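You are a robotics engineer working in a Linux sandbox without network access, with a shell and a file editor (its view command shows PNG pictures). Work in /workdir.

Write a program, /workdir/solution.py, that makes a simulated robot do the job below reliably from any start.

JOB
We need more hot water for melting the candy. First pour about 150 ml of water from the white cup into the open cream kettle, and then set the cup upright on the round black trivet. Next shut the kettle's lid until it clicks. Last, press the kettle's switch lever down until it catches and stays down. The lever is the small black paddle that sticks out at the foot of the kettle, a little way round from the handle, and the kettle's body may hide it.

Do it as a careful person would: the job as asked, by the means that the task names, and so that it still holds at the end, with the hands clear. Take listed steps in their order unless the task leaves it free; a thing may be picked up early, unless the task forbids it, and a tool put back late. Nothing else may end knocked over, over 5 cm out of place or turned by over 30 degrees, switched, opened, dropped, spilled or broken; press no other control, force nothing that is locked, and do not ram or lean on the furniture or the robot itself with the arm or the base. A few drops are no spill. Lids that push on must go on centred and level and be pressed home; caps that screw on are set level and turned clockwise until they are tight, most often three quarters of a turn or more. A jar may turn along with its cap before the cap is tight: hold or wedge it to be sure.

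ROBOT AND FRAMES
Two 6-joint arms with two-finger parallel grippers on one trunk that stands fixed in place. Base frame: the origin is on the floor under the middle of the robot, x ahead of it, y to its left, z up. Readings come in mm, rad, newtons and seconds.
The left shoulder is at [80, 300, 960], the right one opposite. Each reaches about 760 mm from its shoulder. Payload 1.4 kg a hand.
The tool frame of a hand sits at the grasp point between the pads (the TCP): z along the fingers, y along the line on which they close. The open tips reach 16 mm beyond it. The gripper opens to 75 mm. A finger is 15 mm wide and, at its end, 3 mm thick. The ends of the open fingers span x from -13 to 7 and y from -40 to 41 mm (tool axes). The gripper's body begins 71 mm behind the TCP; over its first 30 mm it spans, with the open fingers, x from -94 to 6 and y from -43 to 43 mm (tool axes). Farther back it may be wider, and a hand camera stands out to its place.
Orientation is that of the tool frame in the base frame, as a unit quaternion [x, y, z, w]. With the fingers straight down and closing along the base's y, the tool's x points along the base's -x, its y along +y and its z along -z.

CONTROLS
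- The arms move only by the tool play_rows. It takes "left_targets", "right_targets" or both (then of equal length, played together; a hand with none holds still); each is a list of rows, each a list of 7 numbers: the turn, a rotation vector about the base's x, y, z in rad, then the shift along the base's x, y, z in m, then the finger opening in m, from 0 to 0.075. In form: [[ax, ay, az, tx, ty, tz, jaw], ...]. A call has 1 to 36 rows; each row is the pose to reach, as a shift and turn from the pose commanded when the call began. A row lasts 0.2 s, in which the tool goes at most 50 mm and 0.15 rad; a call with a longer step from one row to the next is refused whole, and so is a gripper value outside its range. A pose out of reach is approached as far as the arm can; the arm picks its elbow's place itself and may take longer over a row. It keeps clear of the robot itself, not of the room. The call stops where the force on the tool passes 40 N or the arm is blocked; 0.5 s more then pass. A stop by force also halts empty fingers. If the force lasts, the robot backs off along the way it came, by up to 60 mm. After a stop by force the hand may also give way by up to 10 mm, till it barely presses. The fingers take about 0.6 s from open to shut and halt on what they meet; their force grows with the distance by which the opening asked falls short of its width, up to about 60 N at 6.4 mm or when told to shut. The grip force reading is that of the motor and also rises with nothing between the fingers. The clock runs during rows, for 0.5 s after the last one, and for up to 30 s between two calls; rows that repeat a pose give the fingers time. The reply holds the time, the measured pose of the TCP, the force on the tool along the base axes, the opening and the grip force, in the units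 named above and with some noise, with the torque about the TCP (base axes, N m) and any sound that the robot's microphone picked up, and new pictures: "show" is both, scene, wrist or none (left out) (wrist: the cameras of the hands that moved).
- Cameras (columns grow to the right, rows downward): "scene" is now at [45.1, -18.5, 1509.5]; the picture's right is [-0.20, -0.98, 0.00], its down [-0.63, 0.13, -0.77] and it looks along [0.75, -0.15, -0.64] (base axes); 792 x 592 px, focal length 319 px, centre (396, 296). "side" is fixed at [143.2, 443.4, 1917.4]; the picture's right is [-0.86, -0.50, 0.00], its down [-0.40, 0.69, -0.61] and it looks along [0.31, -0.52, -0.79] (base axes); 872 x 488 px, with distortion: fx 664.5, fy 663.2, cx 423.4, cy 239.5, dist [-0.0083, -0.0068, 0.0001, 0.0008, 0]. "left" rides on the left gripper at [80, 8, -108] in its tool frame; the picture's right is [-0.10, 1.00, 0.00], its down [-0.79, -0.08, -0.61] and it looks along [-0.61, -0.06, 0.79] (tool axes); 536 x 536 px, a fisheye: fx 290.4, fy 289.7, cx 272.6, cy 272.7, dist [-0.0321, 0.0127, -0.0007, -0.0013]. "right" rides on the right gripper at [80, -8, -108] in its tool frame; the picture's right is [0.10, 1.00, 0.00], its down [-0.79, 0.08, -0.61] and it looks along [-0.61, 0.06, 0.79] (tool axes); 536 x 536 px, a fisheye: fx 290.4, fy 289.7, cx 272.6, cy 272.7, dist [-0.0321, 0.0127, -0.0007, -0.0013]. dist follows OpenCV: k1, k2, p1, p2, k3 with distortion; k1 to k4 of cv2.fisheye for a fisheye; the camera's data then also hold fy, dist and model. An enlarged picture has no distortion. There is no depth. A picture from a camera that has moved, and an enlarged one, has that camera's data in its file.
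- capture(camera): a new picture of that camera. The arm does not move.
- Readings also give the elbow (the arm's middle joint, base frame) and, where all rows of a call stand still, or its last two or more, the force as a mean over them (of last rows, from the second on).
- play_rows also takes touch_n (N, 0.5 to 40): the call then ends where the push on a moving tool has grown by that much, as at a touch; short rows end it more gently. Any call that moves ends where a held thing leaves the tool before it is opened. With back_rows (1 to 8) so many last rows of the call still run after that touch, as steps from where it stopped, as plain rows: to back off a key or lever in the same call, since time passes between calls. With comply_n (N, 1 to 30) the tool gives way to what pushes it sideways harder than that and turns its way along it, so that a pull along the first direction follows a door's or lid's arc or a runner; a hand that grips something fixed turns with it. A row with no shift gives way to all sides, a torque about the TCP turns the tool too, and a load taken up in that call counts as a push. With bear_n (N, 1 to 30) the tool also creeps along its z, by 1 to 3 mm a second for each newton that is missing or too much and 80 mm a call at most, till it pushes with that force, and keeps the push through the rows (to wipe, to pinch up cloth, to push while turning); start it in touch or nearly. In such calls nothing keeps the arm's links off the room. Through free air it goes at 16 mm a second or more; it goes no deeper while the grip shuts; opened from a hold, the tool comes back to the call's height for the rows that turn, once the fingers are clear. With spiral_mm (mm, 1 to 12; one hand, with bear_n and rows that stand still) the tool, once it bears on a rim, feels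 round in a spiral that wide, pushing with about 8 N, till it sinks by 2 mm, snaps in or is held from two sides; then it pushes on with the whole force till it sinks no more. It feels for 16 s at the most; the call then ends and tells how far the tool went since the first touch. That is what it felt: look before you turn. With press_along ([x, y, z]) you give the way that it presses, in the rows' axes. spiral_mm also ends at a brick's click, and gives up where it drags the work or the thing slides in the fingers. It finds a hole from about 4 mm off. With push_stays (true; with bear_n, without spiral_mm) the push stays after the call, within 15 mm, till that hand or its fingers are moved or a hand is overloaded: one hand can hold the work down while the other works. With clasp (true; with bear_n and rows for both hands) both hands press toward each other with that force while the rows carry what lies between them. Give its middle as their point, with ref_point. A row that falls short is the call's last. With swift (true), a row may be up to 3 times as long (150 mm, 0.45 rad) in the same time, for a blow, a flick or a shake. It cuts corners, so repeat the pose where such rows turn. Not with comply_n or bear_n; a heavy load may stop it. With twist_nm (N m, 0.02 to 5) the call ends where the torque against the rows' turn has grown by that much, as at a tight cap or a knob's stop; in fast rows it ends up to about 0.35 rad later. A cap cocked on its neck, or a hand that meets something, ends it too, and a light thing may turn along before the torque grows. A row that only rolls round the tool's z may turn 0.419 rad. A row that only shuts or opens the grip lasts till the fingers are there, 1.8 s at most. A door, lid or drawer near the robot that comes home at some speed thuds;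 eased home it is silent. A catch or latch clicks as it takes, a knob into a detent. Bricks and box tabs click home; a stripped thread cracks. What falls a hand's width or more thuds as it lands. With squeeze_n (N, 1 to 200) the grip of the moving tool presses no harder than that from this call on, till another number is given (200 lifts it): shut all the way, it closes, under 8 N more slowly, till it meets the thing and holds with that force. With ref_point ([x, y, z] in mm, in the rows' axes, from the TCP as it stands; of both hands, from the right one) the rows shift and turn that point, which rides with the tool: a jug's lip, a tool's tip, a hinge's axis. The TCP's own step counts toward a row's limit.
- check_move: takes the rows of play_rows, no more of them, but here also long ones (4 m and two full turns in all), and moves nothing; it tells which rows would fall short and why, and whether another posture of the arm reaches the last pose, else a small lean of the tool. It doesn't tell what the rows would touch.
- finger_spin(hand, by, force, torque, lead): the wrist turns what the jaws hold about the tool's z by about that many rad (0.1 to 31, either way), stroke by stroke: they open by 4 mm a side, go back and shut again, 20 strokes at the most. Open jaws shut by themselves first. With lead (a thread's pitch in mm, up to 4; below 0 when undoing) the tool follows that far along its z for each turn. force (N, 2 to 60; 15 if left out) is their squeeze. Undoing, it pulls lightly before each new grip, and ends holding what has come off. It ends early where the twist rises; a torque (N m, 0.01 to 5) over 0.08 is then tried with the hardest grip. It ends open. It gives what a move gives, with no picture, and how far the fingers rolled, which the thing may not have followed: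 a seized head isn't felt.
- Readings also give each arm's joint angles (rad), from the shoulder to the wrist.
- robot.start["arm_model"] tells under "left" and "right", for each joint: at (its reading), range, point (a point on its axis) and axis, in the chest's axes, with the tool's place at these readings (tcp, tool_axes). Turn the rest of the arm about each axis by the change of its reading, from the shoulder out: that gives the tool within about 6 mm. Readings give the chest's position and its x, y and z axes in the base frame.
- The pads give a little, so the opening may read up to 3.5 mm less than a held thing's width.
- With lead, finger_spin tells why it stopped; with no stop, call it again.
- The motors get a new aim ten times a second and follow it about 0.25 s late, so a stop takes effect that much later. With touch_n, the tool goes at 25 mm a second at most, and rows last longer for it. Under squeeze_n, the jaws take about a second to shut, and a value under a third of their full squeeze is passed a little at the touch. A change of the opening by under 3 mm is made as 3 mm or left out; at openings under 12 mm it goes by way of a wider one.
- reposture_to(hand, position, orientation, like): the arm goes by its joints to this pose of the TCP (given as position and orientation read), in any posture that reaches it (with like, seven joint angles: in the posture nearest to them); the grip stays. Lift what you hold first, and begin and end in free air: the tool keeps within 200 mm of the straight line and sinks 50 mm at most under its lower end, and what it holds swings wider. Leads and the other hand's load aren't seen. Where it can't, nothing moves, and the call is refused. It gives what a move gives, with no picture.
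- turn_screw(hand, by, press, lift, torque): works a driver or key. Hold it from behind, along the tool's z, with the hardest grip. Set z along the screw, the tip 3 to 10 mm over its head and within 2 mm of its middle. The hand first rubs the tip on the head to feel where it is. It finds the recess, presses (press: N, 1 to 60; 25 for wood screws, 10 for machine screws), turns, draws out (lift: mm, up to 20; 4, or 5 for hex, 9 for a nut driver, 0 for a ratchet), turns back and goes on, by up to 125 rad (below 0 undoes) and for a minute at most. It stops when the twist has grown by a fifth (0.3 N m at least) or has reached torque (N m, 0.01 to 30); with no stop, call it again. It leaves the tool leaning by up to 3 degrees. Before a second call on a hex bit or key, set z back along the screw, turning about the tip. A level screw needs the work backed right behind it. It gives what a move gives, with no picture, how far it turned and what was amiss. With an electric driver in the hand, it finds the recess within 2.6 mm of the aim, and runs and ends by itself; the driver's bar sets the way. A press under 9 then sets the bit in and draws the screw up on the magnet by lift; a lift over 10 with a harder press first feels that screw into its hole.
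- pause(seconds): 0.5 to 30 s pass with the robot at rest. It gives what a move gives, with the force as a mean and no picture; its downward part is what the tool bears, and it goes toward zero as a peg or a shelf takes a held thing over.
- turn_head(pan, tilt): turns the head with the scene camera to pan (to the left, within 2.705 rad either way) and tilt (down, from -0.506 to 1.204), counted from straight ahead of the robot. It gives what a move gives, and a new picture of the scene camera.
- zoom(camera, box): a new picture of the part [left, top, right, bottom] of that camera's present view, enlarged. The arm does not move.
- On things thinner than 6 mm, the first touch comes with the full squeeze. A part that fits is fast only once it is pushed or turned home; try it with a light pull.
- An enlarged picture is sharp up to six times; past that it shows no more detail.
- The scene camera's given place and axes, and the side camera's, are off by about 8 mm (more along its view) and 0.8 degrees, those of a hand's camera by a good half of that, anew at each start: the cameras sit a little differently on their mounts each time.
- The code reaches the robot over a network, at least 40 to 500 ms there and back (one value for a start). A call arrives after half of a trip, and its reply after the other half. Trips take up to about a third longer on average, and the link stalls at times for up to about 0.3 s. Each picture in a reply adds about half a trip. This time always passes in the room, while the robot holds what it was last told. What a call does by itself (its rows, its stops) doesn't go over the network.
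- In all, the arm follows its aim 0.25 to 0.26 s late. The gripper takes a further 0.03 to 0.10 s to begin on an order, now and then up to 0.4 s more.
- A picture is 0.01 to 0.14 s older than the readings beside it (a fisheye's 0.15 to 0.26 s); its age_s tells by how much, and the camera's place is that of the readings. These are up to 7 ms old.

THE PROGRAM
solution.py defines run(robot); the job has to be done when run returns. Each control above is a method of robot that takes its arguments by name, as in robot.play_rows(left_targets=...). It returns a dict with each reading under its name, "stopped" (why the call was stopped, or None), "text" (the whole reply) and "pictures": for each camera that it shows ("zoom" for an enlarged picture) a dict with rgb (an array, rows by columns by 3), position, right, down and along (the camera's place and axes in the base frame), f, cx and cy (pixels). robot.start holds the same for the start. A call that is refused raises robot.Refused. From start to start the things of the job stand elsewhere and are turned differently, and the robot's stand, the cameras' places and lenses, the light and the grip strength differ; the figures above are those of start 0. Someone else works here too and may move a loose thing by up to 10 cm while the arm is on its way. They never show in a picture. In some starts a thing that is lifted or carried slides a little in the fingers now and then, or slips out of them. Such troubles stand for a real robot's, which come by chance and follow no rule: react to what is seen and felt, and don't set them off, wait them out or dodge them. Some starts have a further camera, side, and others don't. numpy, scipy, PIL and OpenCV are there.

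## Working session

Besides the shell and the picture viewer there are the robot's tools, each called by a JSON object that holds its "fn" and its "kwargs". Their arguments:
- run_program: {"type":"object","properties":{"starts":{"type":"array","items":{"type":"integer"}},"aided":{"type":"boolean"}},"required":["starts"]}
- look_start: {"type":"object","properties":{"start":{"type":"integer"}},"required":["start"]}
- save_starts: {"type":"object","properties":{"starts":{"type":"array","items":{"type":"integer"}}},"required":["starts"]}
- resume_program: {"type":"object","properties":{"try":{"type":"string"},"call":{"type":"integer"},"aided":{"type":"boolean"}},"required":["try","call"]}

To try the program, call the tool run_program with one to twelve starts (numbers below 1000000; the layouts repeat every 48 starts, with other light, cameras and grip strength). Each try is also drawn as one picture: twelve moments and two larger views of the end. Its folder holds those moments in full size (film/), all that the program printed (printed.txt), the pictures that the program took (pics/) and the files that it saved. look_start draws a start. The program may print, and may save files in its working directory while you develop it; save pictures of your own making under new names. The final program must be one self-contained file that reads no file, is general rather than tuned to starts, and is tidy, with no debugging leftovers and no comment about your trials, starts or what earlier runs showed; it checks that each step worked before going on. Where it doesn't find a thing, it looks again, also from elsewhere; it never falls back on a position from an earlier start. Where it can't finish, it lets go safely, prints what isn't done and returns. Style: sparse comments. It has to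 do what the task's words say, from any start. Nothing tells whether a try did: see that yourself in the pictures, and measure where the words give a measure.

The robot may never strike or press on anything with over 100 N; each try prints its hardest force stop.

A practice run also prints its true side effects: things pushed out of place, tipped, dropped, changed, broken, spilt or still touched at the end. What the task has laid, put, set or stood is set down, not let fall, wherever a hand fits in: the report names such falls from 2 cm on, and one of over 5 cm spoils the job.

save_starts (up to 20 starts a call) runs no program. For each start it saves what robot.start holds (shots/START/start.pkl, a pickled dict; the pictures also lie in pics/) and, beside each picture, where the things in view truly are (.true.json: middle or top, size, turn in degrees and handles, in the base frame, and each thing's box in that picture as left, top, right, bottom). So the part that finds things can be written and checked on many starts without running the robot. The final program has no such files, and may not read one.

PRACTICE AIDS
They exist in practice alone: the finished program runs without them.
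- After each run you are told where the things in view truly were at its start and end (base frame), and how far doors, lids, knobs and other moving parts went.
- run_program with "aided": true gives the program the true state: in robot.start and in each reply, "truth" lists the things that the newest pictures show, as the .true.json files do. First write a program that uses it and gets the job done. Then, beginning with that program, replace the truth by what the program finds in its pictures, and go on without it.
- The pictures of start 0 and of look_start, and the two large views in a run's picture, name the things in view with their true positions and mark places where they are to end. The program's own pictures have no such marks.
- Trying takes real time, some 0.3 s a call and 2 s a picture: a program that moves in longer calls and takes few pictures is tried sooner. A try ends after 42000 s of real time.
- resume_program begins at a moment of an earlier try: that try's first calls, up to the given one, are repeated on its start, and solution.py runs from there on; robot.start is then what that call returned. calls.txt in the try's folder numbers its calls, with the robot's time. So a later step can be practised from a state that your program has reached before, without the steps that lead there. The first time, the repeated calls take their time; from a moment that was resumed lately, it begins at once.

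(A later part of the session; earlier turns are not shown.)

{"fn": "run_program", "kwargs": {"starts": [7207,5626,4947,5103,7613,577,6033,1049,9212,2710,8128,2919]}}

```text
start 7207: the program ran to its end; ended at 244 s after 84 calls; force stops 0; side effects: none; picture: runs/045_start7207/film.png
truly, at the start (base frame, mm): white cup middle [391.0, -144.0, 958.0], turned 91.0 degrees; kettle middle [550.0, 80.0, 1024.0], turned 110.0 degrees; trivet middle [576.0, -228.0, 919.0], turned 10.0 degrees; kettle lid middle [542.0, 100.0, 1182.0], turned to 81.8 degrees (shut 0.0, open 82.0); kettle switch middle [632.0, 135.0, 948.0], turned to 0.0 degrees (shut 0.0, open 14.0); hob four zone key middle [422.0, 393.0, 916.0], slid to -0.0 (shut 0.0, open 2.0); hob three zone key middle [422.0, 433.0, 916.0], slid to -0.0 (shut 0.0, open 2.0); oven temperature dial middle [315.0, 353.0, 816.0], turned to -0.0 degrees (shut 0.0, open 260.0); hob two zone key middle [422.0, 473.0, 916.0], slid to -0.0 (shut 0.0, open 2.0); hob one zone key middle [422.0, 513.0, 916.0], slid to -0.0 (shut 0.0, open 2.0); hob plus key middle [422.0, 573.0, 916.0], slid to -0.0 (shut 0.0, open 2.0); hob minus key middle [422.0, 613.0, 916.0], slid to -0.0 (shut 0.0, open 2.0); kettle base middle [561.0, 50.0, 921.0], turned -71.0 degrees; hob power key middle [422.0, 653.0, 916.0], slid to -0.0 (shut 0.0, open 2.0)
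truly, at the end (base frame, mm): white cup middle [583.0, -228.0, 976.0], turned 68.0 degrees; kettle middle [550.0, 80.0, 1024.0], turned 110.0 degrees; trivet middle [576.0, -228.0, 919.0], turned 10.0 degrees; kettle lid middle [559.0, 53.0, 1125.0], turned to -0.0 degrees (shut 0.0, open 82.0); kettle switch middle [632.0, 134.0, 939.0], turned to 14.0 degrees (shut 0.0, open 14.0); hob two zone key middle [422.0, 473.0, 916.0], slid to -0.0 (shut 0.0, open 2.0); hob one zone key middle [422.0, 513.0, 916.0], slid to -0.0 (shut 0.0, open 2.0); hob three zone key middle [422.0, 433.0, 916.0], slid to -0.0 (shut 0.0, open 2.0); hob four zone key middle [422.0, 393.0, 916.0], slid to -0.0 (shut 0.0, open 2.0); hob plus key middle [422.0, 573.0, 916.0], slid to -0.0 (shut 0.0, open 2.0); hob minus key middle [422.0, 613.0, 916.0], slid to -0.0 (shut 0.0, open 2.0); oven temperature dial middle [315.0, 353.0, 816.0], turned to -0.0 degrees (shut 0.0, open 260.0); hob power key middle [422.0, 653.0, 916.0], slid to -0.0 (shut 0.0, open 2.0); oven mode dial middle [315.0, 693.0, 816.0], turned to -0.0 degrees (shut 0.0, open 270.0)
truly, parts that move: kettle lid turns from 0 (shut) to 82 (open) degrees: 81.8 at the start, -0 to 81.8 on the way, -0 at the end; kettle switch turns from 0 (shut) to 14 (open) degrees: 0 at the start, 0 to 14 on the way, 14 at the end; hob four zone key slides from 0 (shut) to 2 (open) mm: -0 at the start, -0 to -0 on the way, -0 at the end; hob three zone key slides from 0 (shut) to 2 (open) mm: -0 at the start, -0 to -0 on the way, -0 at the end; oven temperature dial turns from 0 (shut) to 260 (open) degrees: -0 at the start, -0 to -0 on the way, -0 at the end; hob two zone key slides from 0 (shut) to 2 (open) mm: -0 at the start, -0 to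 -0 on the way, -0 at the end; hob one zone key slides from 0 (shut) to 2 (open) mm: -0 at the start, -0 to -0 on the way, -0 at the end; hob plus key slides from 0 (shut) to 2 (open) mm: -0 at the start, -0 to -0 on the way, -0 at the end
Poured about 142 ml.
Done.

start 5626: the program ran to its end; ended at 222 s after 100 calls; force stops 0; side effects: white cup tipped; spilled 198 ml or g; something was spilt; picture: runs/045_start5626/film.png
truly, at the start (base frame, mm): white cup middle [423.0, 59.0, 958.0], turned 104.0 degrees; kettle middle [600.0, 230.0, 1024.0], turned 110.0 degrees; trivet middle [464.0, -171.0, 919.0], turned 17.0 degrees; kettle lid middle [592.0, 250.0, 1182.0], turned to 82.0 degrees (shut 0.0, open 82.0); kettle switch middle [683.0, 285.0, 948.0], turned to 0.0 degrees (shut 0.0, open 14.0); oven temperature dial middle [365.0, 503.0, 816.0], turned to -0.0 degrees (shut 0.0, open 260.0); hob four zone key middle [472.0, 543.0, 916.0], slid to -0.0 (shut 0.0, open 2.0); kettle base middle [611.0, 200.0, 921.0], turned -71.0 degrees; hob three zone key middle [472.0, 583.0, 916.0], slid to -0.0 (shut 0.0, open 2.0); hob two zone key middle [472.0, 623.0, 916.0], slid to -0.0 (shut 0.0, open 2.0); hob one zone key middle [472.0, 663.0, 916.0], slid to -0.0 (shut 0.0, open 2.0); kitchen unit cupboard door middle [427.0, 95.0, 515.0], turned to 0.0 degrees (shut 0.0, open 94.0)
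truly, at the end (base frame, mm): white cup middle [206.0, -8.0, 87.0], turned 179.0 degrees; kettle middle [600.0, 230.0, 1024.0], turned 110.0 degrees; trivet middle [464.0, -176.0, 919.0], turned 18.0 degrees; kettle lid middle [592.0, 250.0, 1182.0], turned to 82.0 degrees (shut 0.0, open 82.0); kettle switch middle [683.0, 285.0, 948.0], turned to 0.0 degrees (shut 0.0, open 14.0); hob four zone key middle [472.0, 543.0, 916.0], slid to -0.0 (shut 0.0, open 2.0); oven temperature dial middle [365.0, 503.0, 816.0], turned to -0.0 degrees (shut 0.0, open 260.0); hob three zone key middle [472.0, 583.0, 916.0], slid to -0.0 (shut 0.0, open 2.0); hob two zone key middle [472.0, 623.0, 916.0], slid to -0.0 (shut 0.0, open 2.0); hob one zone key middle [472.0, 663.0, 916.0], slid to -0.0 (shut 0.0, open 2.0); hob plus key middle [472.0, 723.0, 916.0], slid to -0.0 (shut 0.0, open 2.0); hob minus key middle [472.0, 763.0, 916.0], slid to -0.0 (shut 0.0, open 2.0); hob power key middle [472.0, 803.0, 916.0], slid to -0.0 (shut 0.0, open 2.0)
truly, parts that move: kettle lid turns from 0 (shut) to 82 (open) degrees: 82 at the start, 82 to 82 on the way, 82 at the end; kettle switch turns from 0 (shut) to 14 (open) degrees: 0 at the start, 0 to 0 on the way, 0 at the end; oven temperature dial turns from 0 (shut) to 260 (open) degrees: -0 at the start, -0 to -0 on the way, -0 at the end; hob four zone key slides from 0 (shut) to 2 (open) mm: -0 at the start, -0 to -0 on the way, -0 at the end; hob three zone key slides from 0 (shut) to 2 (open) mm: -0 at the start, -0 to -0 on the way, -0 at the end; hob two zone key slides from 0 (shut) to 2 (open) mm: -0 at the start, -0 to -0 on the way, -0 at the end; hob one zone key slides from 0 (shut) to 2 (open) mm: -0 at the start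, -0 to -0 on the way, -0 at the end; kitchen unit cupboard door turns from 0 (shut) to 94 (open) degrees: 0 at the start, 0 to 0 on the way, 0 at the end
Setback: the cup has slipped out
Setback: the cup is not to be seen
Setback: the cup is not to be seen
Setback: the cup is not to be seen
Setback: the cup is not to be seen
Not done: pouring the water, standing the cup on the trivet, shutting the lid, switching the kettle on.

start 4947: the program ran to its end; ended at 212 s after 84 calls; force stops 0; side effects: none; picture: runs/045_start4947/film.png
truly, at the start (base frame, mm): white cup middle [399.0, -149.0, 958.0], turned 136.0 degrees; kettle middle [550.0, 80.0, 1024.0], turned 110.0 degrees; trivet middle [542.0, -342.0, 919.0], turned 69.0 degrees; kettle lid middle [542.0, 100.0, 1182.0], turned to 82.0 degrees (shut 0.0, open 82.0); kettle switch middle [633.0, 135.0, 948.0], turned to 0.0 degrees (shut 0.0, open 14.0); hob four zone key middle [422.0, 393.0, 916.0], slid to -0.0 (shut 0.0, open 2.0); hob three zone key middle [422.0, 433.0, 916.0], slid to -0.0 (shut 0.0, open 2.0); oven temperature dial middle [315.0, 353.0, 816.0], turned to -0.0 degrees (shut 0.0, open 260.0); hob two zone key middle [422.0, 473.0, 916.0], slid to -0.0 (shut 0.0, open 2.0); hob one zone key middle [422.0, 513.0, 916.0], slid to -0.0 (shut 0.0, open 2.0); hob plus key middle [422.0, 573.0, 916.0], slid to -0.0 (shut 0.0, open 2.0); hob minus key middle [422.0, 613.0, 916.0], slid to -0.0 (shut 0.0, open 2.0); kettle base middle [561.0, 50.0, 921.0], turned -71.0 degrees; hob power key middle [422.0, 653.0, 916.0], slid to -0.0 (shut 0.0, open 2.0); oven mode dial middle [315.0, 693.0, 816.0], turned to -0.0 degrees (shut 0.0, open 270.0)
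truly, at the end (base frame, mm): white cup middle [560.0, -349.0, 976.0], turned 96.0 degrees; kettle middle [550.0, 80.0, 1024.0], turned 110.0 degrees; trivet middle [542.0, -342.0, 919.0], turned 69.0 degrees; kettle lid middle [559.0, 53.0, 1125.0], turned to -0.0 degrees (shut 0.0, open 82.0); kettle switch middle [632.0, 134.0, 939.0], turned to 14.0 degrees (shut 0.0, open 14.0); hob two zone key middle [422.0, 473.0, 916.0], slid to -0.0 (shut 0.0, open 2.0); hob one zone key middle [422.0, 513.0, 916.0], slid to -0.0 (shut 0.0, open 2.0); hob three zone key middle [422.0, 433.0, 916.0], slid to -0.0 (shut 0.0, open 2.0); hob four zone key middle [422.0, 393.0, 916.0], slid to -0.0 (shut 0.0, open 2.0); hob plus key middle [422.0, 573.0, 916.0], slid to -0.0 (shut 0.0, open 2.0); oven temperature dial middle [315.0, 353.0, 816.0], turned to -0.0 degrees (shut 0.0, open 260.0)
truly, parts that move: kettle lid turns from 0 (shut) to 82 (open) degrees: 82 at the start, -0 to 82 on the way, -0 at the end; kettle switch turns from 0 (shut) to 14 (open) degrees: 0 at the start, 0 to 14 on the way, 14 at the end; hob four zone key slides from 0 (shut) to 2 (open) mm: -0 at the start, -0 to -0 on the way, -0 at the end; hob three zone key slides from 0 (shut) to 2 (open) mm: -0 at the start, -0 to -0 on the way, -0 at the end; oven temperature dial turns from 0 (shut) to 260 (open) degrees: -0 at the start, -0 to -0 on the way, -0 at the end; hob two zone key slides from 0 (shut) to 2 (open) mm: -0 at the start, -0 to -0 on the way, -0 at the end; hob one zone key slides from 0 (shut) to 2 (open) mm: -0 at the start, -0 to -0 on the way, -0 at the end; hob plus key slides from 0 (shut) to 2 (open) mm: -0 at the start, -0 to -0 on the way, -0 at the end
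Poured about 158 ml.
Done.

start 5103: the program ran to its end; ended at 314 s after 101 calls; force stops 0; side effects: none; picture: runs/045_start5103/film.png
truly, at the start (base frame, mm): white cup middle [427.0, -19.0, 958.0], turned -75.0 degrees; kettle middle [600.0, 180.0, 1024.0], turned 110.0 degrees; trivet middle [472.0, -222.0, 919.0], turned -154.0 degrees; kettle lid middle [592.0, 200.0, 1182.0], turned to 82.0 degrees (shut 0.0, open 82.0); kettle switch middle [683.0, 235.0, 948.0], turned to 0.0 degrees (shut 0.0, open 14.0); oven temperature dial middle [365.0, 453.0, 816.0], turned to 0.0 degrees (shut 0.0, open 260.0); hob four zone key middle [472.0, 493.0, 916.0], slid to -0.0 (shut 0.0, open 2.0); hob three zone key middle [472.0, 533.0, 916.0], slid to -0.0 (shut 0.0, open 2.0); hob two zone key middle [472.0, 573.0, 916.0], slid to -0.0 (shut 0.0, open 2.0); kettle base middle [611.0, 150.0, 921.0], turned -71.0 degrees; hob one zone key middle [472.0, 613.0, 916.0], slid to -0.0 (shut 0.0, open 2.0); hob plus key middle [472.0, 673.0, 916.0], slid to -0.0 (shut 0.0, open 2.0)
truly, at the end (base frame, mm): white cup middle [471.0, -216.0, 976.0], turned -115.0 degrees; kettle middle [600.0, 180.0, 1024.0], turned 110.0 degrees; trivet middle [472.0, -222.0, 919.0], turned -154.0 degrees; kettle lid middle [609.0, 153.0, 1125.0], turned to -0.0 degrees (shut 0.0, open 82.0); kettle switch middle [682.0, 234.0, 939.0], turned to 14.0 degrees (shut 0.0, open 14.0); hob four zone key middle [472.0, 493.0, 916.0], slid to -0.0 (shut 0.0, open 2.0); hob three zone key middle [472.0, 533.0, 916.0], slid to -0.0 (shut 0.0, open 2.0); oven temperature dial middle [365.0, 453.0, 816.0], turned to 0.0 degrees (shut 0.0, open 260.0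); hob two zone key middle [472.0, 573.0, 916.0], slid to -0.0 (shut 0.0, open 2.0); hob one zone key middle [472.0, 613.0, 916.0], slid to -0.0 (shut 0.0, open 2.0); hob plus key middle [472.0, 673.0, 916.0], slid to -0.0 (shut 0.0, open 2.0)
truly, parts that move: kettle lid turns from 0 (shut) to 82 (open) degrees: 82 at the start, -0 to 82 on the way, -0 at the end; kettle switch turns from 0 (shut) to 14 (open) degrees: 0 at the start, 0 to 14 on the way, 14 at the end; oven temperature dial turns from 0 (shut) to 260 (open) degrees: 0 at the start, 0 to 0 on the way, 0 at the end; hob four zone key slides from 0 (shut) to 2 (open) mm: -0 at the start, -0 to -0 on the way, -0 at the end; hob three zone key slides from 0 (shut) to 2 (open) mm: -0 at the start, -0 to -0 on the way, -0 at the end; hob two zone key slides from 0 (shut) to 2 (open) mm: -0 at the start, -0 to -0 on the way, -0 at the end; hob one zone key slides from 0 (shut) to 2 (open) mm: -0 at the start, -0 to -0 on the way, -0 at the end; hob plus key slides from 0 (shut) to 2 (open) mm: -0 at the start, -0 to -0 on the way, -0 at the end
Poured about 145 ml.
Done.

start 7613: the program ran to its end; ended at 323 s after 114 calls; force stops 0; side effects: none; picture: runs/045_start7613/film.png
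truly, at the start (base frame, mm): white cup middle [441.0, -54.0, 958.0], turned -140.0 degrees; kettle middle [600.0, 180.0, 1024.0], turned 110.0 degrees; trivet middle [631.0, -238.0, 919.0], turned 171.0 degrees; kettle lid middle [592.0, 200.0, 1182.0], turned to 82.0 degrees (shut 0.0, open 82.0); kettle switch middle [683.0, 235.0, 948.0], turned to 0.0 degrees (shut 0.0, open 14.0); oven temperature dial middle [365.0, 453.0, 816.0], turned to 0.0 degrees (shut 0.0, open 260.0); hob four zone key middle [472.0, 493.0, 916.0], slid to -0.0 (shut 0.0, open 2.0); hob three zone key middle [472.0, 533.0, 916.0], slid to -0.0 (shut 0.0, open 2.0); hob two zone key middle [472.0, 573.0, 916.0], slid to -0.0 (shut 0.0, open 2.0); kettle base middle [611.0, 150.0, 921.0], turned -71.0 degrees; hob one zone key middle [472.0, 613.0, 916.0], slid to -0.0 (shut 0.0, open 2.0); hob plus key middle [472.0, 673.0, 916.0], slid to -0.0 (shut 0.0, open 2.0); hob minus key middle [472.0, 713.0, 916.0], slid to -0.0 (shut 0.0, open 2.0)
truly, at the end (base frame, mm): white cup middle [636.0, -239.0, 976.0], turned 178.0 degrees; kettle middle [600.0, 180.0, 1024.0], turned 110.0 degrees; trivet middle [631.0, -238.0, 919.0], turned 171.0 degrees; kettle lid middle [609.0, 153.0, 1125.0], turned to -0.0 degrees (shut 0.0, open 82.0); kettle switch middle [682.0, 234.0, 939.0], turned to 14.0 degrees (shut 0.0, open 14.0); hob four zone key middle [472.0, 493.0, 916.0], slid to -0.0 (shut 0.0, open 2.0); hob three zone key middle [472.0, 533.0, 916.0], slid to -0.0 (shut 0.0, open 2.0); oven temperature dial middle [365.0, 453.0, 816.0], turned to 0.0 degrees (shut 0.0, open 260.0); hob two zone key middle [472.0, 573.0, 916.0], slid to -0.0 (shut 0.0, open 2.0); hob one zone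 key middle [472.0, 613.0, 916.0], slid to -0.0 (shut 0.0, open 2.0); hob plus key middle [472.0, 673.0, 916.0], slid to -0.0 (shut 0.0, open 2.0); hob minus key middle [472.0, 713.0, 916.0], slid to -0.0 (shut 0.0, open 2.0); hob power key middle [472.0, 753.0, 916.0], slid to -0.0 (shut 0.0, open 2.0); oven mode dial middle [365.0, 793.0, 816.0], turned to 0.0 degrees (shut 0.0, open 270.0)
truly, parts that move: kettle lid turns from 0 (shut) to 82 (open) degrees: 82 at the start, -0 to 82 on the way, -0 at the end; kettle switch turns from 0 (shut) to 14 (open) degrees: 0 at the start, 0 to 14 on the way, 14 at the end; oven temperature dial turns from 0 (shut) to 260 (open) degrees: 0 at the start, 0 to 0 on the way, 0 at the end; hob four zone key slides from 0 (shut) to 2 (open) mm: -0 at the start, -0 to -0 on the way, -0 at the end; hob three zone key slides from 0 (shut) to 2 (open) mm: -0 at the start, -0 to -0 on the way, -0 at the end; hob two zone key slides from 0 (shut) to 2 (open) mm: -0 at the start, -0 to -0 on the way, -0 at the end; hob one zone key slides from 0 (shut) to 2 (open) mm: -0 at the start, -0 to -0 on the way, -0 at the end; hob plus key slides from 0 (shut) to 2 (open) mm: -0 at the start, -0 to -0 on the way, -0 at the end
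Poured about 150 ml.
Done.

start 577: the program ran to its end; ended at 228 s after 87 calls; force stops 0; side effects: none; picture: runs/045_start577/film.png
truly, at the start (base frame, mm): white cup middle [540.0, -43.0, 958.0], turned 102.0 degrees; kettle middle [550.0, 180.0, 1024.0], turned 110.0 degrees; trivet middle [426.0, -246.0, 919.0], turned -91.0 degrees; kettle lid middle [542.0, 200.0, 1182.0], turned to 82.0 degrees (shut 0.0, open 82.0); kettle switch middle [633.0, 235.0, 948.0], turned to 0.0 degrees (shut 0.0, open 14.0); hob four zone key middle [422.0, 493.0, 916.0], slid to -0.0 (shut 0.0, open 2.0); oven temperature dial middle [315.0, 453.0, 816.0], turned to -0.0 degrees (shut 0.0, open 260.0); hob three zone key middle [422.0, 533.0, 916.0], slid to -0.0 (shut 0.0, open 2.0); hob two zone key middle [422.0, 573.0, 916.0], slid to -0.0 (shut 0.0, open 2.0); kettle base middle [561.0, 150.0, 921.0], turned -71.0 degrees; hob one zone key middle [422.0, 613.0, 916.0], slid to -0.0 (shut 0.0, open 2.0); hob plus key middle [422.0, 673.0, 916.0], slid to -0.0 (shut 0.0, open 2.0); hob minus key middle [422.0, 713.0, 916.0], slid to -0.0 (shut 0.0, open 2.0)
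truly, at the end (base frame, mm): white cup middle [428.0, -252.0, 976.0], turned 63.0 degrees; kettle middle [550.0, 180.0, 1024.0], turned 110.0 degrees; trivet middle [426.0, -246.0, 919.0], turned -91.0 degrees; kettle lid middle [559.0, 153.0, 1125.0], turned to -0.0 degrees (shut 0.0, open 82.0); kettle switch middle [632.0, 234.0, 939.0], turned to 14.0 degrees (shut 0.0, open 14.0); hob four zone key middle [422.0, 493.0, 916.0], slid to -0.0 (shut 0.0, open 2.0); hob three zone key middle [422.0, 533.0, 916.0], slid to -0.0 (shut 0.0, open 2.0); hob two zone key middle [422.0, 573.0, 916.0], slid to -0.0 (shut 0.0, open 2.0); oven temperature dial middle [315.0, 453.0, 816.0], turned to -0.0 degrees (shut 0.0, open 260.0); hob one zone key middle [422.0, 613.0, 916.0], slid to -0.0 (shut 0.0, open 2.0)
truly, parts that move: kettle lid turns from 0 (shut) to 82 (open) degrees: 82 at the start, -0 to 82 on the way, -0 at the end; kettle switch turns from 0 (shut) to 14 (open) degrees: 0 at the start, 0 to 14 on the way, 14 at the end; hob four zone key slides from 0 (shut) to 2 (open) mm: -0 at the start, -0 to -0 on the way, -0 at the end; oven temperature dial turns from 0 (shut) to 260 (open) degrees: -0 at the start, -0 to -0 on the way, -0 at the end; hob three zone key slides from 0 (shut) to 2 (open) mm: -0 at the start, -0 to -0 on the way, -0 at the end; hob two zone key slides from 0 (shut) to 2 (open) mm: -0 at the start, -0 to -0 on the way, -0 at the end; hob one zone key slides from 0 (shut) to 2 (open) mm: -0 at the start, -0 to -0 on the way, -0 at the end; hob plus key slides from 0 (shut) to 2 (open) mm: -0 at the start, -0 to -0 on the way, -0 at the end
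Poured about 147 ml.
Done.

start 6033: the program ran to its end; ended at 222 s after 88 calls; force stops 0; side effects: none; picture: runs/045_start6033/film.png
truly, at the start (base frame, mm): white cup middle [457.0, -79.0, 958.0], turned -124.0 degrees; kettle middle [550.0, 180.0, 1024.0], turned 110.0 degrees; trivet middle [438.0, -284.0, 921.0], turned -96.0 degrees; kettle lid middle [542.0, 200.0, 1182.0], turned to 82.0 degrees (shut 0.0, open 82.0); kettle switch middle [633.0, 235.0, 948.0], turned to 0.0 degrees (shut 0.0, open 14.0); hob four zone key middle [422.0, 493.0, 916.0], slid to -0.0 (shut 0.0, open 2.0); hob three zone key middle [422.0, 533.0, 916.0], slid to -0.0 (shut 0.0, open 2.0); oven temperature dial middle [315.0, 453.0, 816.0], turned to 0.0 degrees (shut 0.0, open 260.0); hob plus key middle [422.0, 673.0, 916.0], slid to -0.0 (shut 0.0, open 2.0); hob minus key middle [422.0, 713.0, 916.0], slid to -0.0 (shut 0.0, open 2.0); hob power key middle [422.0, 753.0, 916.0], slid to -0.0 (shut 0.0, open 2.0); oven mode dial middle [315.0, 793.0, 816.0], turned to -0.0 degrees (shut 0.0, open 270.0)
truly, at the end (base frame, mm): white cup middle [444.0, -284.0, 977.0], turned -159.0 degrees; kettle middle [550.0, 180.0, 1024.0], turned 110.0 degrees; trivet middle [438.0, -284.0, 921.0], turned -96.0 degrees; kettle lid middle [559.0, 153.0, 1125.0], turned to -0.0 degrees (shut 0.0, open 82.0); kettle switch middle [632.0, 234.0, 939.0], turned to 14.0 degrees (shut 0.0, open 14.0); hob four zone key middle [422.0, 493.0, 916.0], slid to -0.0 (shut 0.0, open 2.0); hob three zone key middle [422.0, 533.0, 916.0], slid to -0.0 (shut 0.0, open 2.0); hob two zone key middle [422.0, 573.0, 916.0], slid to -0.0 (shut 0.0, open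 2.0); hob one zone key middle [422.0, 613.0, 916.0], slid to -0.0 (shut 0.0, open 2.0); oven temperature dial middle [315.0, 453.0, 816.0], turned to 0.0 degrees (shut 0.0, open 260.0); hob plus key middle [422.0, 673.0, 916.0], slid to -0.0 (shut 0.0, open 2.0); oven mode dial middle [315.0, 793.0, 816.0], turned to -0.0 degrees (shut 0.0, open 270.0)
truly, parts that move: kettle lid turns from 0 (shut) to 82 (open) degrees: 82 at the start, -0 to 82 on the way, -0 at the end; kettle switch turns from 0 (shut) to 14 (open) degrees: 0 at the start, 0 to 14 on the way, 14 at the end; hob four zone key slides from 0 (shut) to 2 (open) mm: -0 at the start, -0 to -0 on the way, -0 at the end; hob three zone key slides from 0 (shut) to 2 (open) mm: -0 at the start, -0 to -0 on the way, -0 at the end; oven temperature dial turns from 0 (shut) to 260 (open) degrees: 0 at the start, 0 to 0 on the way, 0 at the end; hob plus key slides from 0 (shut) to 2 (open) mm: -0 at the start, -0 to -0 on the way, -0 at the end; hob minus key slides from 0 (shut) to 2 (open) mm: -0 at the start, -0 to -0 on the way, -0 at the end; hob power key slides from 0 (shut) to 2 (open) mm: -0 at the start, -0 to -0 on the way, -0 at the end
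Poured about 153 ml.
Done.

start 1049: the program ran to its end; ended at 223 s after 86 calls; force stops 0; side effects: none; picture: runs/045_start1049/film.png
truly, at the start (base frame, mm): white cup middle [434.0, -138.0, 958.0], turned -2.0 degrees; kettle middle [550.0, 80.0, 1024.0], turned 110.0 degrees; trivet middle [456.0, -339.0, 919.0], turned -109.0 degrees; kettle lid middle [542.0, 100.0, 1182.0], turned to 82.0 degrees (shut 0.0, open 82.0); kettle switch middle [633.0, 135.0, 948.0], turned to 0.0 degrees (shut 0.0, open 14.0); hob four zone key middle [422.0, 393.0, 916.0], slid to -0.0 (shut 0.0, open 2.0); hob three zone key middle [422.0, 433.0, 916.0], slid to -0.0 (shut 0.0, open 2.0); oven temperature dial middle [315.0, 353.0, 816.0], turned to 0.0 degrees (shut 0.0, open 260.0); hob two zone key middle [422.0, 473.0, 916.0], slid to -0.0 (shut 0.0, open 2.0); hob one zone key middle [422.0, 513.0, 916.0], slid to -0.0 (shut 0.0, open 2.0); hob plus key middle [422.0, 573.0, 916.0], slid to -0.0 (shut 0.0, open 2.0); hob minus key middle [422.0, 613.0, 916.0], slid to -0.0 (shut 0.0, open 2.0); kettle base middle [561.0, 50.0, 921.0], turned -71.0 degrees; hob power key middle [422.0, 653.0, 916.0], slid to -0.0 (shut 0.0, open 2.0); oven mode dial middle [315.0, 693.0, 816.0], turned to -0.0 degrees (shut 0.0, open 270.0)
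truly, at the end (base frame, mm): white cup middle [466.0, -342.0, 976.0], turned -52.0 degrees; kettle middle [550.0, 80.0, 1024.0], turned 110.0 degrees; trivet middle [456.0, -339.0, 919.0], turned -109.0 degrees; kettle lid middle [559.0, 54.0, 1125.0], turned to -0.0 degrees (shut 0.0, open 82.0); kettle switch middle [631.0, 135.0, 939.0], turned to 14.0 degrees (shut 0.0, open 14.0); hob two zone key middle [422.0, 473.0, 916.0], slid to -0.0 (shut 0.0, open 2.0); hob one zone key middle [422.0, 513.0, 916.0], slid to -0.0 (shut 0.0, open 2.0); hob three zone key middle [422.0, 433.0, 916.0], slid to -0.0 (shut 0.0, open 2.0); hob plus key middle [422.0, 573.0, 916.0], slid to -0.0 (shut 0.0, open 2.0); hob four zone key middle [422.0, 393.0, 916.0], slid to -0.0 (shut 0.0, open 2.0); oven temperature dial middle [315.0, 353.0, 816.0], turned to 0.0 degrees (shut 0.0, open 260.0)
truly, parts that move: kettle lid turns from 0 (shut) to 82 (open) degrees: 82 at the start, -0 to 82 on the way, -0 at the end; kettle switch turns from 0 (shut) to 14 (open) degrees: 0 at the start, 0 to 14 on the way, 14 at the end; hob four zone key slides from 0 (shut) to 2 (open) mm: -0 at the start, -0 to -0 on the way, -0 at the end; hob three zone key slides from 0 (shut) to 2 (open) mm: -0 at the start, -0 to -0 on the way, -0 at the end; oven temperature dial turns from 0 (shut) to 260 (open) degrees: 0 at the start, 0 to 0 on the way, 0 at the end; hob two zone key slides from 0 (shut) to 2 (open) mm: -0 at the start, -0 to -0 on the way, -0 at the end; hob one zone key slides from 0 (shut) to 2 (open) mm: -0 at the start, -0 to -0 on the way, -0 at the end; hob plus key slides from 0 (shut) to 2 (open) mm: -0 at the start, -0 to -0 on the way, -0 at the end
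Poured about 161 ml.
Done.

start 9212: the program ran to its end; ended at 270 s after 110 calls; force stops 0; side effects: none; picture: runs/045_start9212/film.png
truly, at the start (base frame, mm): white cup middle [448.0, 5.0, 958.0], turned -152.0 degrees; kettle middle [550.0, 230.0, 1024.0], turned 110.0 degrees; trivet middle [474.0, -211.0, 919.0], turned -142.0 degrees; kettle lid middle [542.0, 250.0, 1182.0], turned to 82.0 degrees (shut 0.0, open 82.0); kettle switch middle [633.0, 285.0, 948.0], turned to 0.0 degrees (shut 0.0, open 14.0); hob four zone key middle [422.0, 543.0, 916.0], slid to -0.0 (shut 0.0, open 2.0); oven temperature dial middle [315.0, 503.0, 816.0], turned to 0.0 degrees (shut 0.0, open 260.0); kettle base middle [561.0, 200.0, 921.0], turned -71.0 degrees; hob three zone key middle [422.0, 583.0, 916.0], slid to -0.0 (shut 0.0, open 2.0); hob two zone key middle [422.0, 623.0, 916.0], slid to -0.0 (shut 0.0, open 2.0); hob one zone key middle [422.0, 663.0, 916.0], slid to -0.0 (shut 0.0, open 2.0)
truly, at the end (base frame, mm): white cup middle [484.0, -208.0, 976.0], turned -168.0 degrees; kettle middle [550.0, 230.0, 1024.0], turned 110.0 degrees; trivet middle [474.0, -211.0, 919.0], turned -142.0 degrees; kettle lid middle [559.0, 203.0, 1125.0], turned to -0.0 degrees (shut 0.0, open 82.0); kettle switch middle [632.0, 284.0, 939.0], turned to 14.0 degrees (shut 0.0, open 14.0); hob four zone key middle [422.0, 543.0, 916.0], slid to -0.0 (shut 0.0, open 2.0); hob three zone key middle [422.0, 583.0, 916.0], slid to -0.0 (shut 0.0, open 2.0); oven temperature dial middle [315.0, 503.0, 816.0], turned to 0.0 degrees (shut 0.0, open 260.0); hob two zone key middle [422.0, 623.0, 916.0], slid to -0.0 (shut 0.0, open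 2.0); hob plus key middle [422.0, 723.0, 916.0], slid to -0.0 (shut 0.0, open 2.0); kettle base middle [561.0, 200.0, 921.0], turned -71.0 degrees
truly, parts that move: kettle lid turns from 0 (shut) to 82 (open) degrees: 82 at the start, 0 to 82 on the way, -0 at the end; kettle switch turns from 0 (shut) to 14 (open) degrees: 0 at the start, 0 to 14 on the way, 14 at the end; hob four zone key slides from 0 (shut) to 2 (open) mm: -0 at the start, -0 to -0 on the way, -0 at the end; oven temperature dial turns from 0 (shut) to 260 (open) degrees: 0 at the start, 0 to 0 on the way, 0 at the end; hob three zone key slides from 0 (shut) to 2 (open) mm: -0 at the start, -0 to -0 on the way, -0 at the end; hob two zone key slides from 0 (shut) to 2 (open) mm: -0 at the start, -0 to -0 on the way, -0 at the end; hob one zone key slides from 0 (shut) to 2 (open) mm: -0 at the start, -0 to -0 on the way, -0 at the end; hob plus key slides from 0 (shut) to 2 (open) mm: -0 at the start, -0 to -0 on the way, -0 at the end
Poured about 151 ml.
Done.

start 2710: the program ran to its end; ended at 237 s after 88 calls; force stops 0; side effects: none; picture: runs/045_start2710/film.png
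truly, at the start (base frame, mm): white cup middle [415.0, -125.0, 958.0], turned -168.0 degrees; kettle middle [600.0, 130.0, 1024.0], turned 110.0 degrees; trivet middle [601.0, -281.0, 919.0], turned -86.0 degrees; kettle lid middle [592.0, 150.0, 1182.0], turned to 82.0 degrees (shut 0.0, open 82.0); kettle switch middle [683.0, 185.0, 948.0], turned to 0.0 degrees (shut 0.0, open 14.0); oven temperature dial middle [365.0, 403.0, 816.0], turned to -0.0 degrees (shut 0.0, open 260.0); hob four zone key middle [472.0, 443.0, 916.0], slid to -0.0 (shut 0.0, open 2.0); hob three zone key middle [472.0, 483.0, 916.0], slid to -0.0 (shut 0.0, open 2.0); hob two zone key middle [472.0, 523.0, 916.0], slid to -0.0 (shut 0.0, open 2.0); hob one zone key middle [472.0, 563.0, 916.0], slid to -0.0 (shut 0.0, open 2.0); kettle base middle [611.0, 100.0, 921.0], turned -71.0 degrees; hob plus key middle [472.0, 623.0, 916.0], slid to -0.0 (shut 0.0, open 2.0); hob minus key middle [472.0, 663.0, 916.0], slid to -0.0 (shut 0.0, open 2.0); hob power key middle [472.0, 703.0, 916.0], slid to -0.0 (shut 0.0, open 2.0)
truly, at the end (base frame, mm): white cup middle [602.0, -281.0, 976.0], turned 156.0 degrees; kettle middle [600.0, 130.0, 1024.0], turned 110.0 degrees; trivet middle [601.0, -281.0, 919.0], turned -86.0 degrees; kettle lid middle [609.0, 103.0, 1125.0], turned to -0.0 degrees (shut 0.0, open 82.0); kettle switch middle [682.0, 184.0, 939.0], turned to 14.0 degrees (shut 0.0, open 14.0); hob three zone key middle [472.0, 483.0, 916.0], slid to -0.0 (shut 0.0, open 2.0); hob two zone key middle [472.0, 523.0, 916.0], slid to -0.0 (shut 0.0, open 2.0); hob four zone key middle [472.0, 443.0, 916.0], slid to -0.0 (shut 0.0, open 2.0); hob one zone key middle [472.0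, 563.0, 916.0], slid to -0.0 (shut 0.0, open 2.0); oven temperature dial middle [365.0, 403.0, 816.0], turned to -0.0 degrees (shut 0.0, open 260.0); hob plus key middle [472.0, 623.0, 916.0], slid to -0.0 (shut 0.0, open 2.0); hob minus key middle [472.0, 663.0, 916.0], slid to -0.0 (shut 0.0, open 2.0); hob power key middle [472.0, 703.0, 916.0], slid to -0.0 (shut 0.0, open 2.0); oven mode dial middle [365.0, 743.0, 816.0], turned to 0.0 degrees (shut 0.0, open 270.0)
truly, parts that move: kettle lid turns from 0 (shut) to 82 (open) degrees: 82 at the start, -0 to 82 on the way, -0 at the end; kettle switch turns from 0 (shut) to 14 (open) degrees: 0 at the start, 0 to 14 on the way, 14 at the end; oven temperature dial turns from 0 (shut) to 260 (open) degrees: -0 at the start, -0 to -0 on the way, -0 at the end; hob four zone key slides from 0 (shut) to 2 (open) mm: -0 at the start, -0 to -0 on the way, -0 at the end; hob three zone key slides from 0 (shut) to 2 (open) mm: -0 at the start, -0 to -0 on the way, -0 at the end; hob two zone key slides from 0 (shut) to 2 (open) mm: -0 at the start, -0 to -0 on the way, -0 at the end; hob one zone key slides from 0 (shut) to 2 (open) mm: -0 at the start, -0 to -0 on the way, -0 at the end; hob plus key slides from 0 (shut) to 2 (open) mm: -0 at the start, -0 to -0 on the way, -0 at the end
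Poured about 141 ml.
Done.

start 8128: the program ran to its end; ended at 206 s after 98 calls; force stops 0; side effects: white cup tipped; spilled 191 ml or g; white cup was dropped, not set down; something was spilt; picture: runs/045_start8128/film.png
truly, at the start (base frame, mm): white cup middle [457.0, -129.0, 958.0], turned -132.0 degrees; kettle middle [550.0, 130.0, 1024.0], turned 110.0 degrees; trivet middle [537.0, -326.0, 919.0], turned 12.0 degrees; kettle lid middle [542.0, 150.0, 1182.0], turned to 82.0 degrees (shut 0.0, open 82.0); kettle switch middle [633.0, 185.0, 948.0], turned to 0.0 degrees (shut 0.0, open 14.0); hob four zone key middle [422.0, 443.0, 916.0], slid to -0.0 (shut 0.0, open 2.0); oven temperature dial middle [315.0, 403.0, 816.0], turned to -0.0 degrees (shut 0.0, open 260.0); hob three zone key middle [422.0, 483.0, 916.0], slid to -0.0 (shut 0.0, open 2.0); hob two zone key middle [422.0, 523.0, 916.0], slid to -0.0 (shut 0.0, open 2.0); hob one zone key middle [422.0, 563.0, 916.0], slid to -0.0 (shut 0.0, open 2.0); kettle base middle [561.0, 100.0, 921.0], turned -71.0 degrees; hob plus key middle [422.0, 623.0, 916.0], slid to -0.0 (shut 0.0, open 2.0); hob minus key middle [422.0, 663.0, 916.0], slid to -0.0 (shut 0.0, open 2.0); hob power key middle [422.0, 703.0, 916.0], slid to -0.0 (shut 0.0, open 2.0)
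truly, at the end (base frame, mm): white cup middle [640.0, -165.0, 952.0], turned -18.0 degrees; kettle middle [550.0, 130.0, 1024.0], turned 110.0 degrees; trivet middle [537.0, -326.0, 919.0], turned 12.0 degrees; kettle lid middle [542.0, 150.0, 1182.0], turned to 82.0 degrees (shut 0.0, open 82.0); kettle switch middle [633.0, 185.0, 948.0], turned to 0.0 degrees (shut 0.0, open 14.0); hob three zone key middle [422.0, 483.0, 916.0], slid to -0.0 (shut 0.0, open 2.0); hob four zone key middle [422.0, 443.0, 916.0], slid to -0.0 (shut 0.0, open 2.0); hob two zone key middle [422.0, 523.0, 916.0], slid to -0.0 (shut 0.0, open 2.0); hob one zone key middle [422.0, 563.0, 916.0], slid to -0.0 (shut 0.0, open 2.0); oven temperature dial middle [315.0, 403.0, 816.0], turned to -0.0 degrees (shut 0.0, open 260.0); hob plus key middle [422.0, 623.0, 916.0], slid to -0.0 (shut 0.0, open 2.0); hob minus key middle [422.0, 663.0, 916.0], slid to -0.0 (shut 0.0, open 2.0); hob power key middle [422.0, 703.0, 916.0], slid to -0.0 (shut 0.0, open 2.0); oven mode dial middle [315.0, 743.0, 816.0], turned to -0.0 degrees (shut 0.0, open 270.0)
truly, parts that move: kettle lid turns from 0 (shut) to 82 (open) degrees: 82 at the start, 82 to 82 on the way, 82 at the end; kettle switch turns from 0 (shut) to 14 (open) degrees: 0 at the start, 0 to 0 on the way, 0 at the end; hob four zone key slides from 0 (shut) to 2 (open) mm: -0 at the start, -0 to -0 on the way, -0 at the end; oven temperature dial turns from 0 (shut) to 260 (open) degrees: -0 at the start, -0 to -0 on the way, -0 at the end; hob three zone key slides from 0 (shut) to 2 (open) mm: -0 at the start, -0 to -0 on the way, -0 at the end; hob two zone key slides from 0 (shut) to 2 (open) mm: -0 at the start, -0 to -0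 on the way, -0 at the end; hob one zone key slides from 0 (shut) to 2 (open) mm: -0 at the start, -0 to -0 on the way, -0 at the end; hob plus key slides from 0 (shut) to 2 (open) mm: -0 at the start, -0 to -0 on the way, -0 at the end
Setback: the cup has slipped out
Setback: the cup is not to be seen
Setback: the cup is not to be seen
Setback: the cup is not to be seen
Setback: the cup is not to be seen
Not done: pouring the water, standing the cup on the trivet, shutting the lid, switching the kettle on.

start 2919: the program ran to its end; ended at 237 s after 85 calls; force stops 0; side effects: none; picture: runs/045_start2919/film.png
truly, at the start (base frame, mm): white cup middle [506.0, -47.0, 958.0], turned -167.0 degrees; kettle middle [550.0, 180.0, 1024.0], turned 110.0 degrees; trivet middle [502.0, -263.0, 919.0], turned 54.0 degrees; kettle lid middle [542.0, 200.0, 1182.0], turned to 82.0 degrees (shut 0.0, open 82.0); kettle switch middle [633.0, 235.0, 948.0], turned to 0.0 degrees (shut 0.0, open 14.0); hob four zone key middle [422.0, 493.0, 916.0], slid to -0.0 (shut 0.0, open 2.0); oven temperature dial middle [315.0, 453.0, 816.0], turned to -0.0 degrees (shut 0.0, open 260.0); hob three zone key middle [422.0, 533.0, 916.0], slid to -0.0 (shut 0.0, open 2.0); kettle base middle [561.0, 150.0, 921.0], turned -71.0 degrees; hob two zone key middle [422.0, 573.0, 916.0], slid to -0.0 (shut 0.0, open 2.0); hob one zone key middle [422.0, 613.0, 916.0], slid to -0.0 (shut 0.0, open 2.0); hob plus key middle [422.0, 673.0, 916.0], slid to -0.0 (shut 0.0, open 2.0); hob minus key middle [422.0, 713.0, 916.0], slid to -0.0 (shut 0.0, open 2.0)
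truly, at the end (base frame, mm): white cup middle [510.0, -263.0, 976.0], turned 157.0 degrees; kettle middle [550.0, 180.0, 1024.0], turned 110.0 degrees; trivet middle [502.0, -263.0, 919.0], turned 54.0 degrees; kettle lid middle [559.0, 153.0, 1125.0], turned to -0.0 degrees (shut 0.0, open 82.0); kettle switch middle [632.0, 234.0, 939.0], turned to 14.0 degrees (shut 0.0, open 14.0); hob four zone key middle [422.0, 493.0, 916.0], slid to -0.0 (shut 0.0, open 2.0); hob three zone key middle [422.0, 533.0, 916.0], slid to -0.0 (shut 0.0, open 2.0); hob two zone key middle [422.0, 573.0, 916.0], slid to -0.0 (shut 0.0, open 2.0); oven temperature dial middle [315.0, 453.0, 816.0], turned to -0.0 degrees (shut 0.0, open 260.0); hob one zone key middle [422.0, 613.0, 916.0], slid to -0.0 (shut 0.0, open 2.0)
truly, parts that move: kettle lid turns from 0 (shut) to 82 (open) degrees: 82 at the start, -0 to 82 on the way, -0 at the end; kettle switch turns from 0 (shut) to 14 (open) degrees: 0 at the start, 0 to 14 on the way, 14 at the end; hob four zone key slides from 0 (shut) to 2 (open) mm: -0 at the start, -0 to -0 on the way, -0 at the end; oven temperature dial turns from 0 (shut) to 260 (open) degrees: -0 at the start, -0 to -0 on the way, -0 at the end; hob three zone key slides from 0 (shut) to 2 (open) mm: -0 at the start, -0 to -0 on the way, -0 at the end; hob two zone key slides from 0 (shut) to 2 (open) mm: -0 at the start, -0 to -0 on the way, -0 at the end; hob one zone key slides from 0 (shut) to 2 (open) mm: -0 at the start, -0 to -0 on the way, -0 at the end; hob plus key slides from 0 (shut) to 2 (open) mm: -0 at the start, -0 to -0 on the way, -0 at the end
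Poured about 146 ml.
Done.
```

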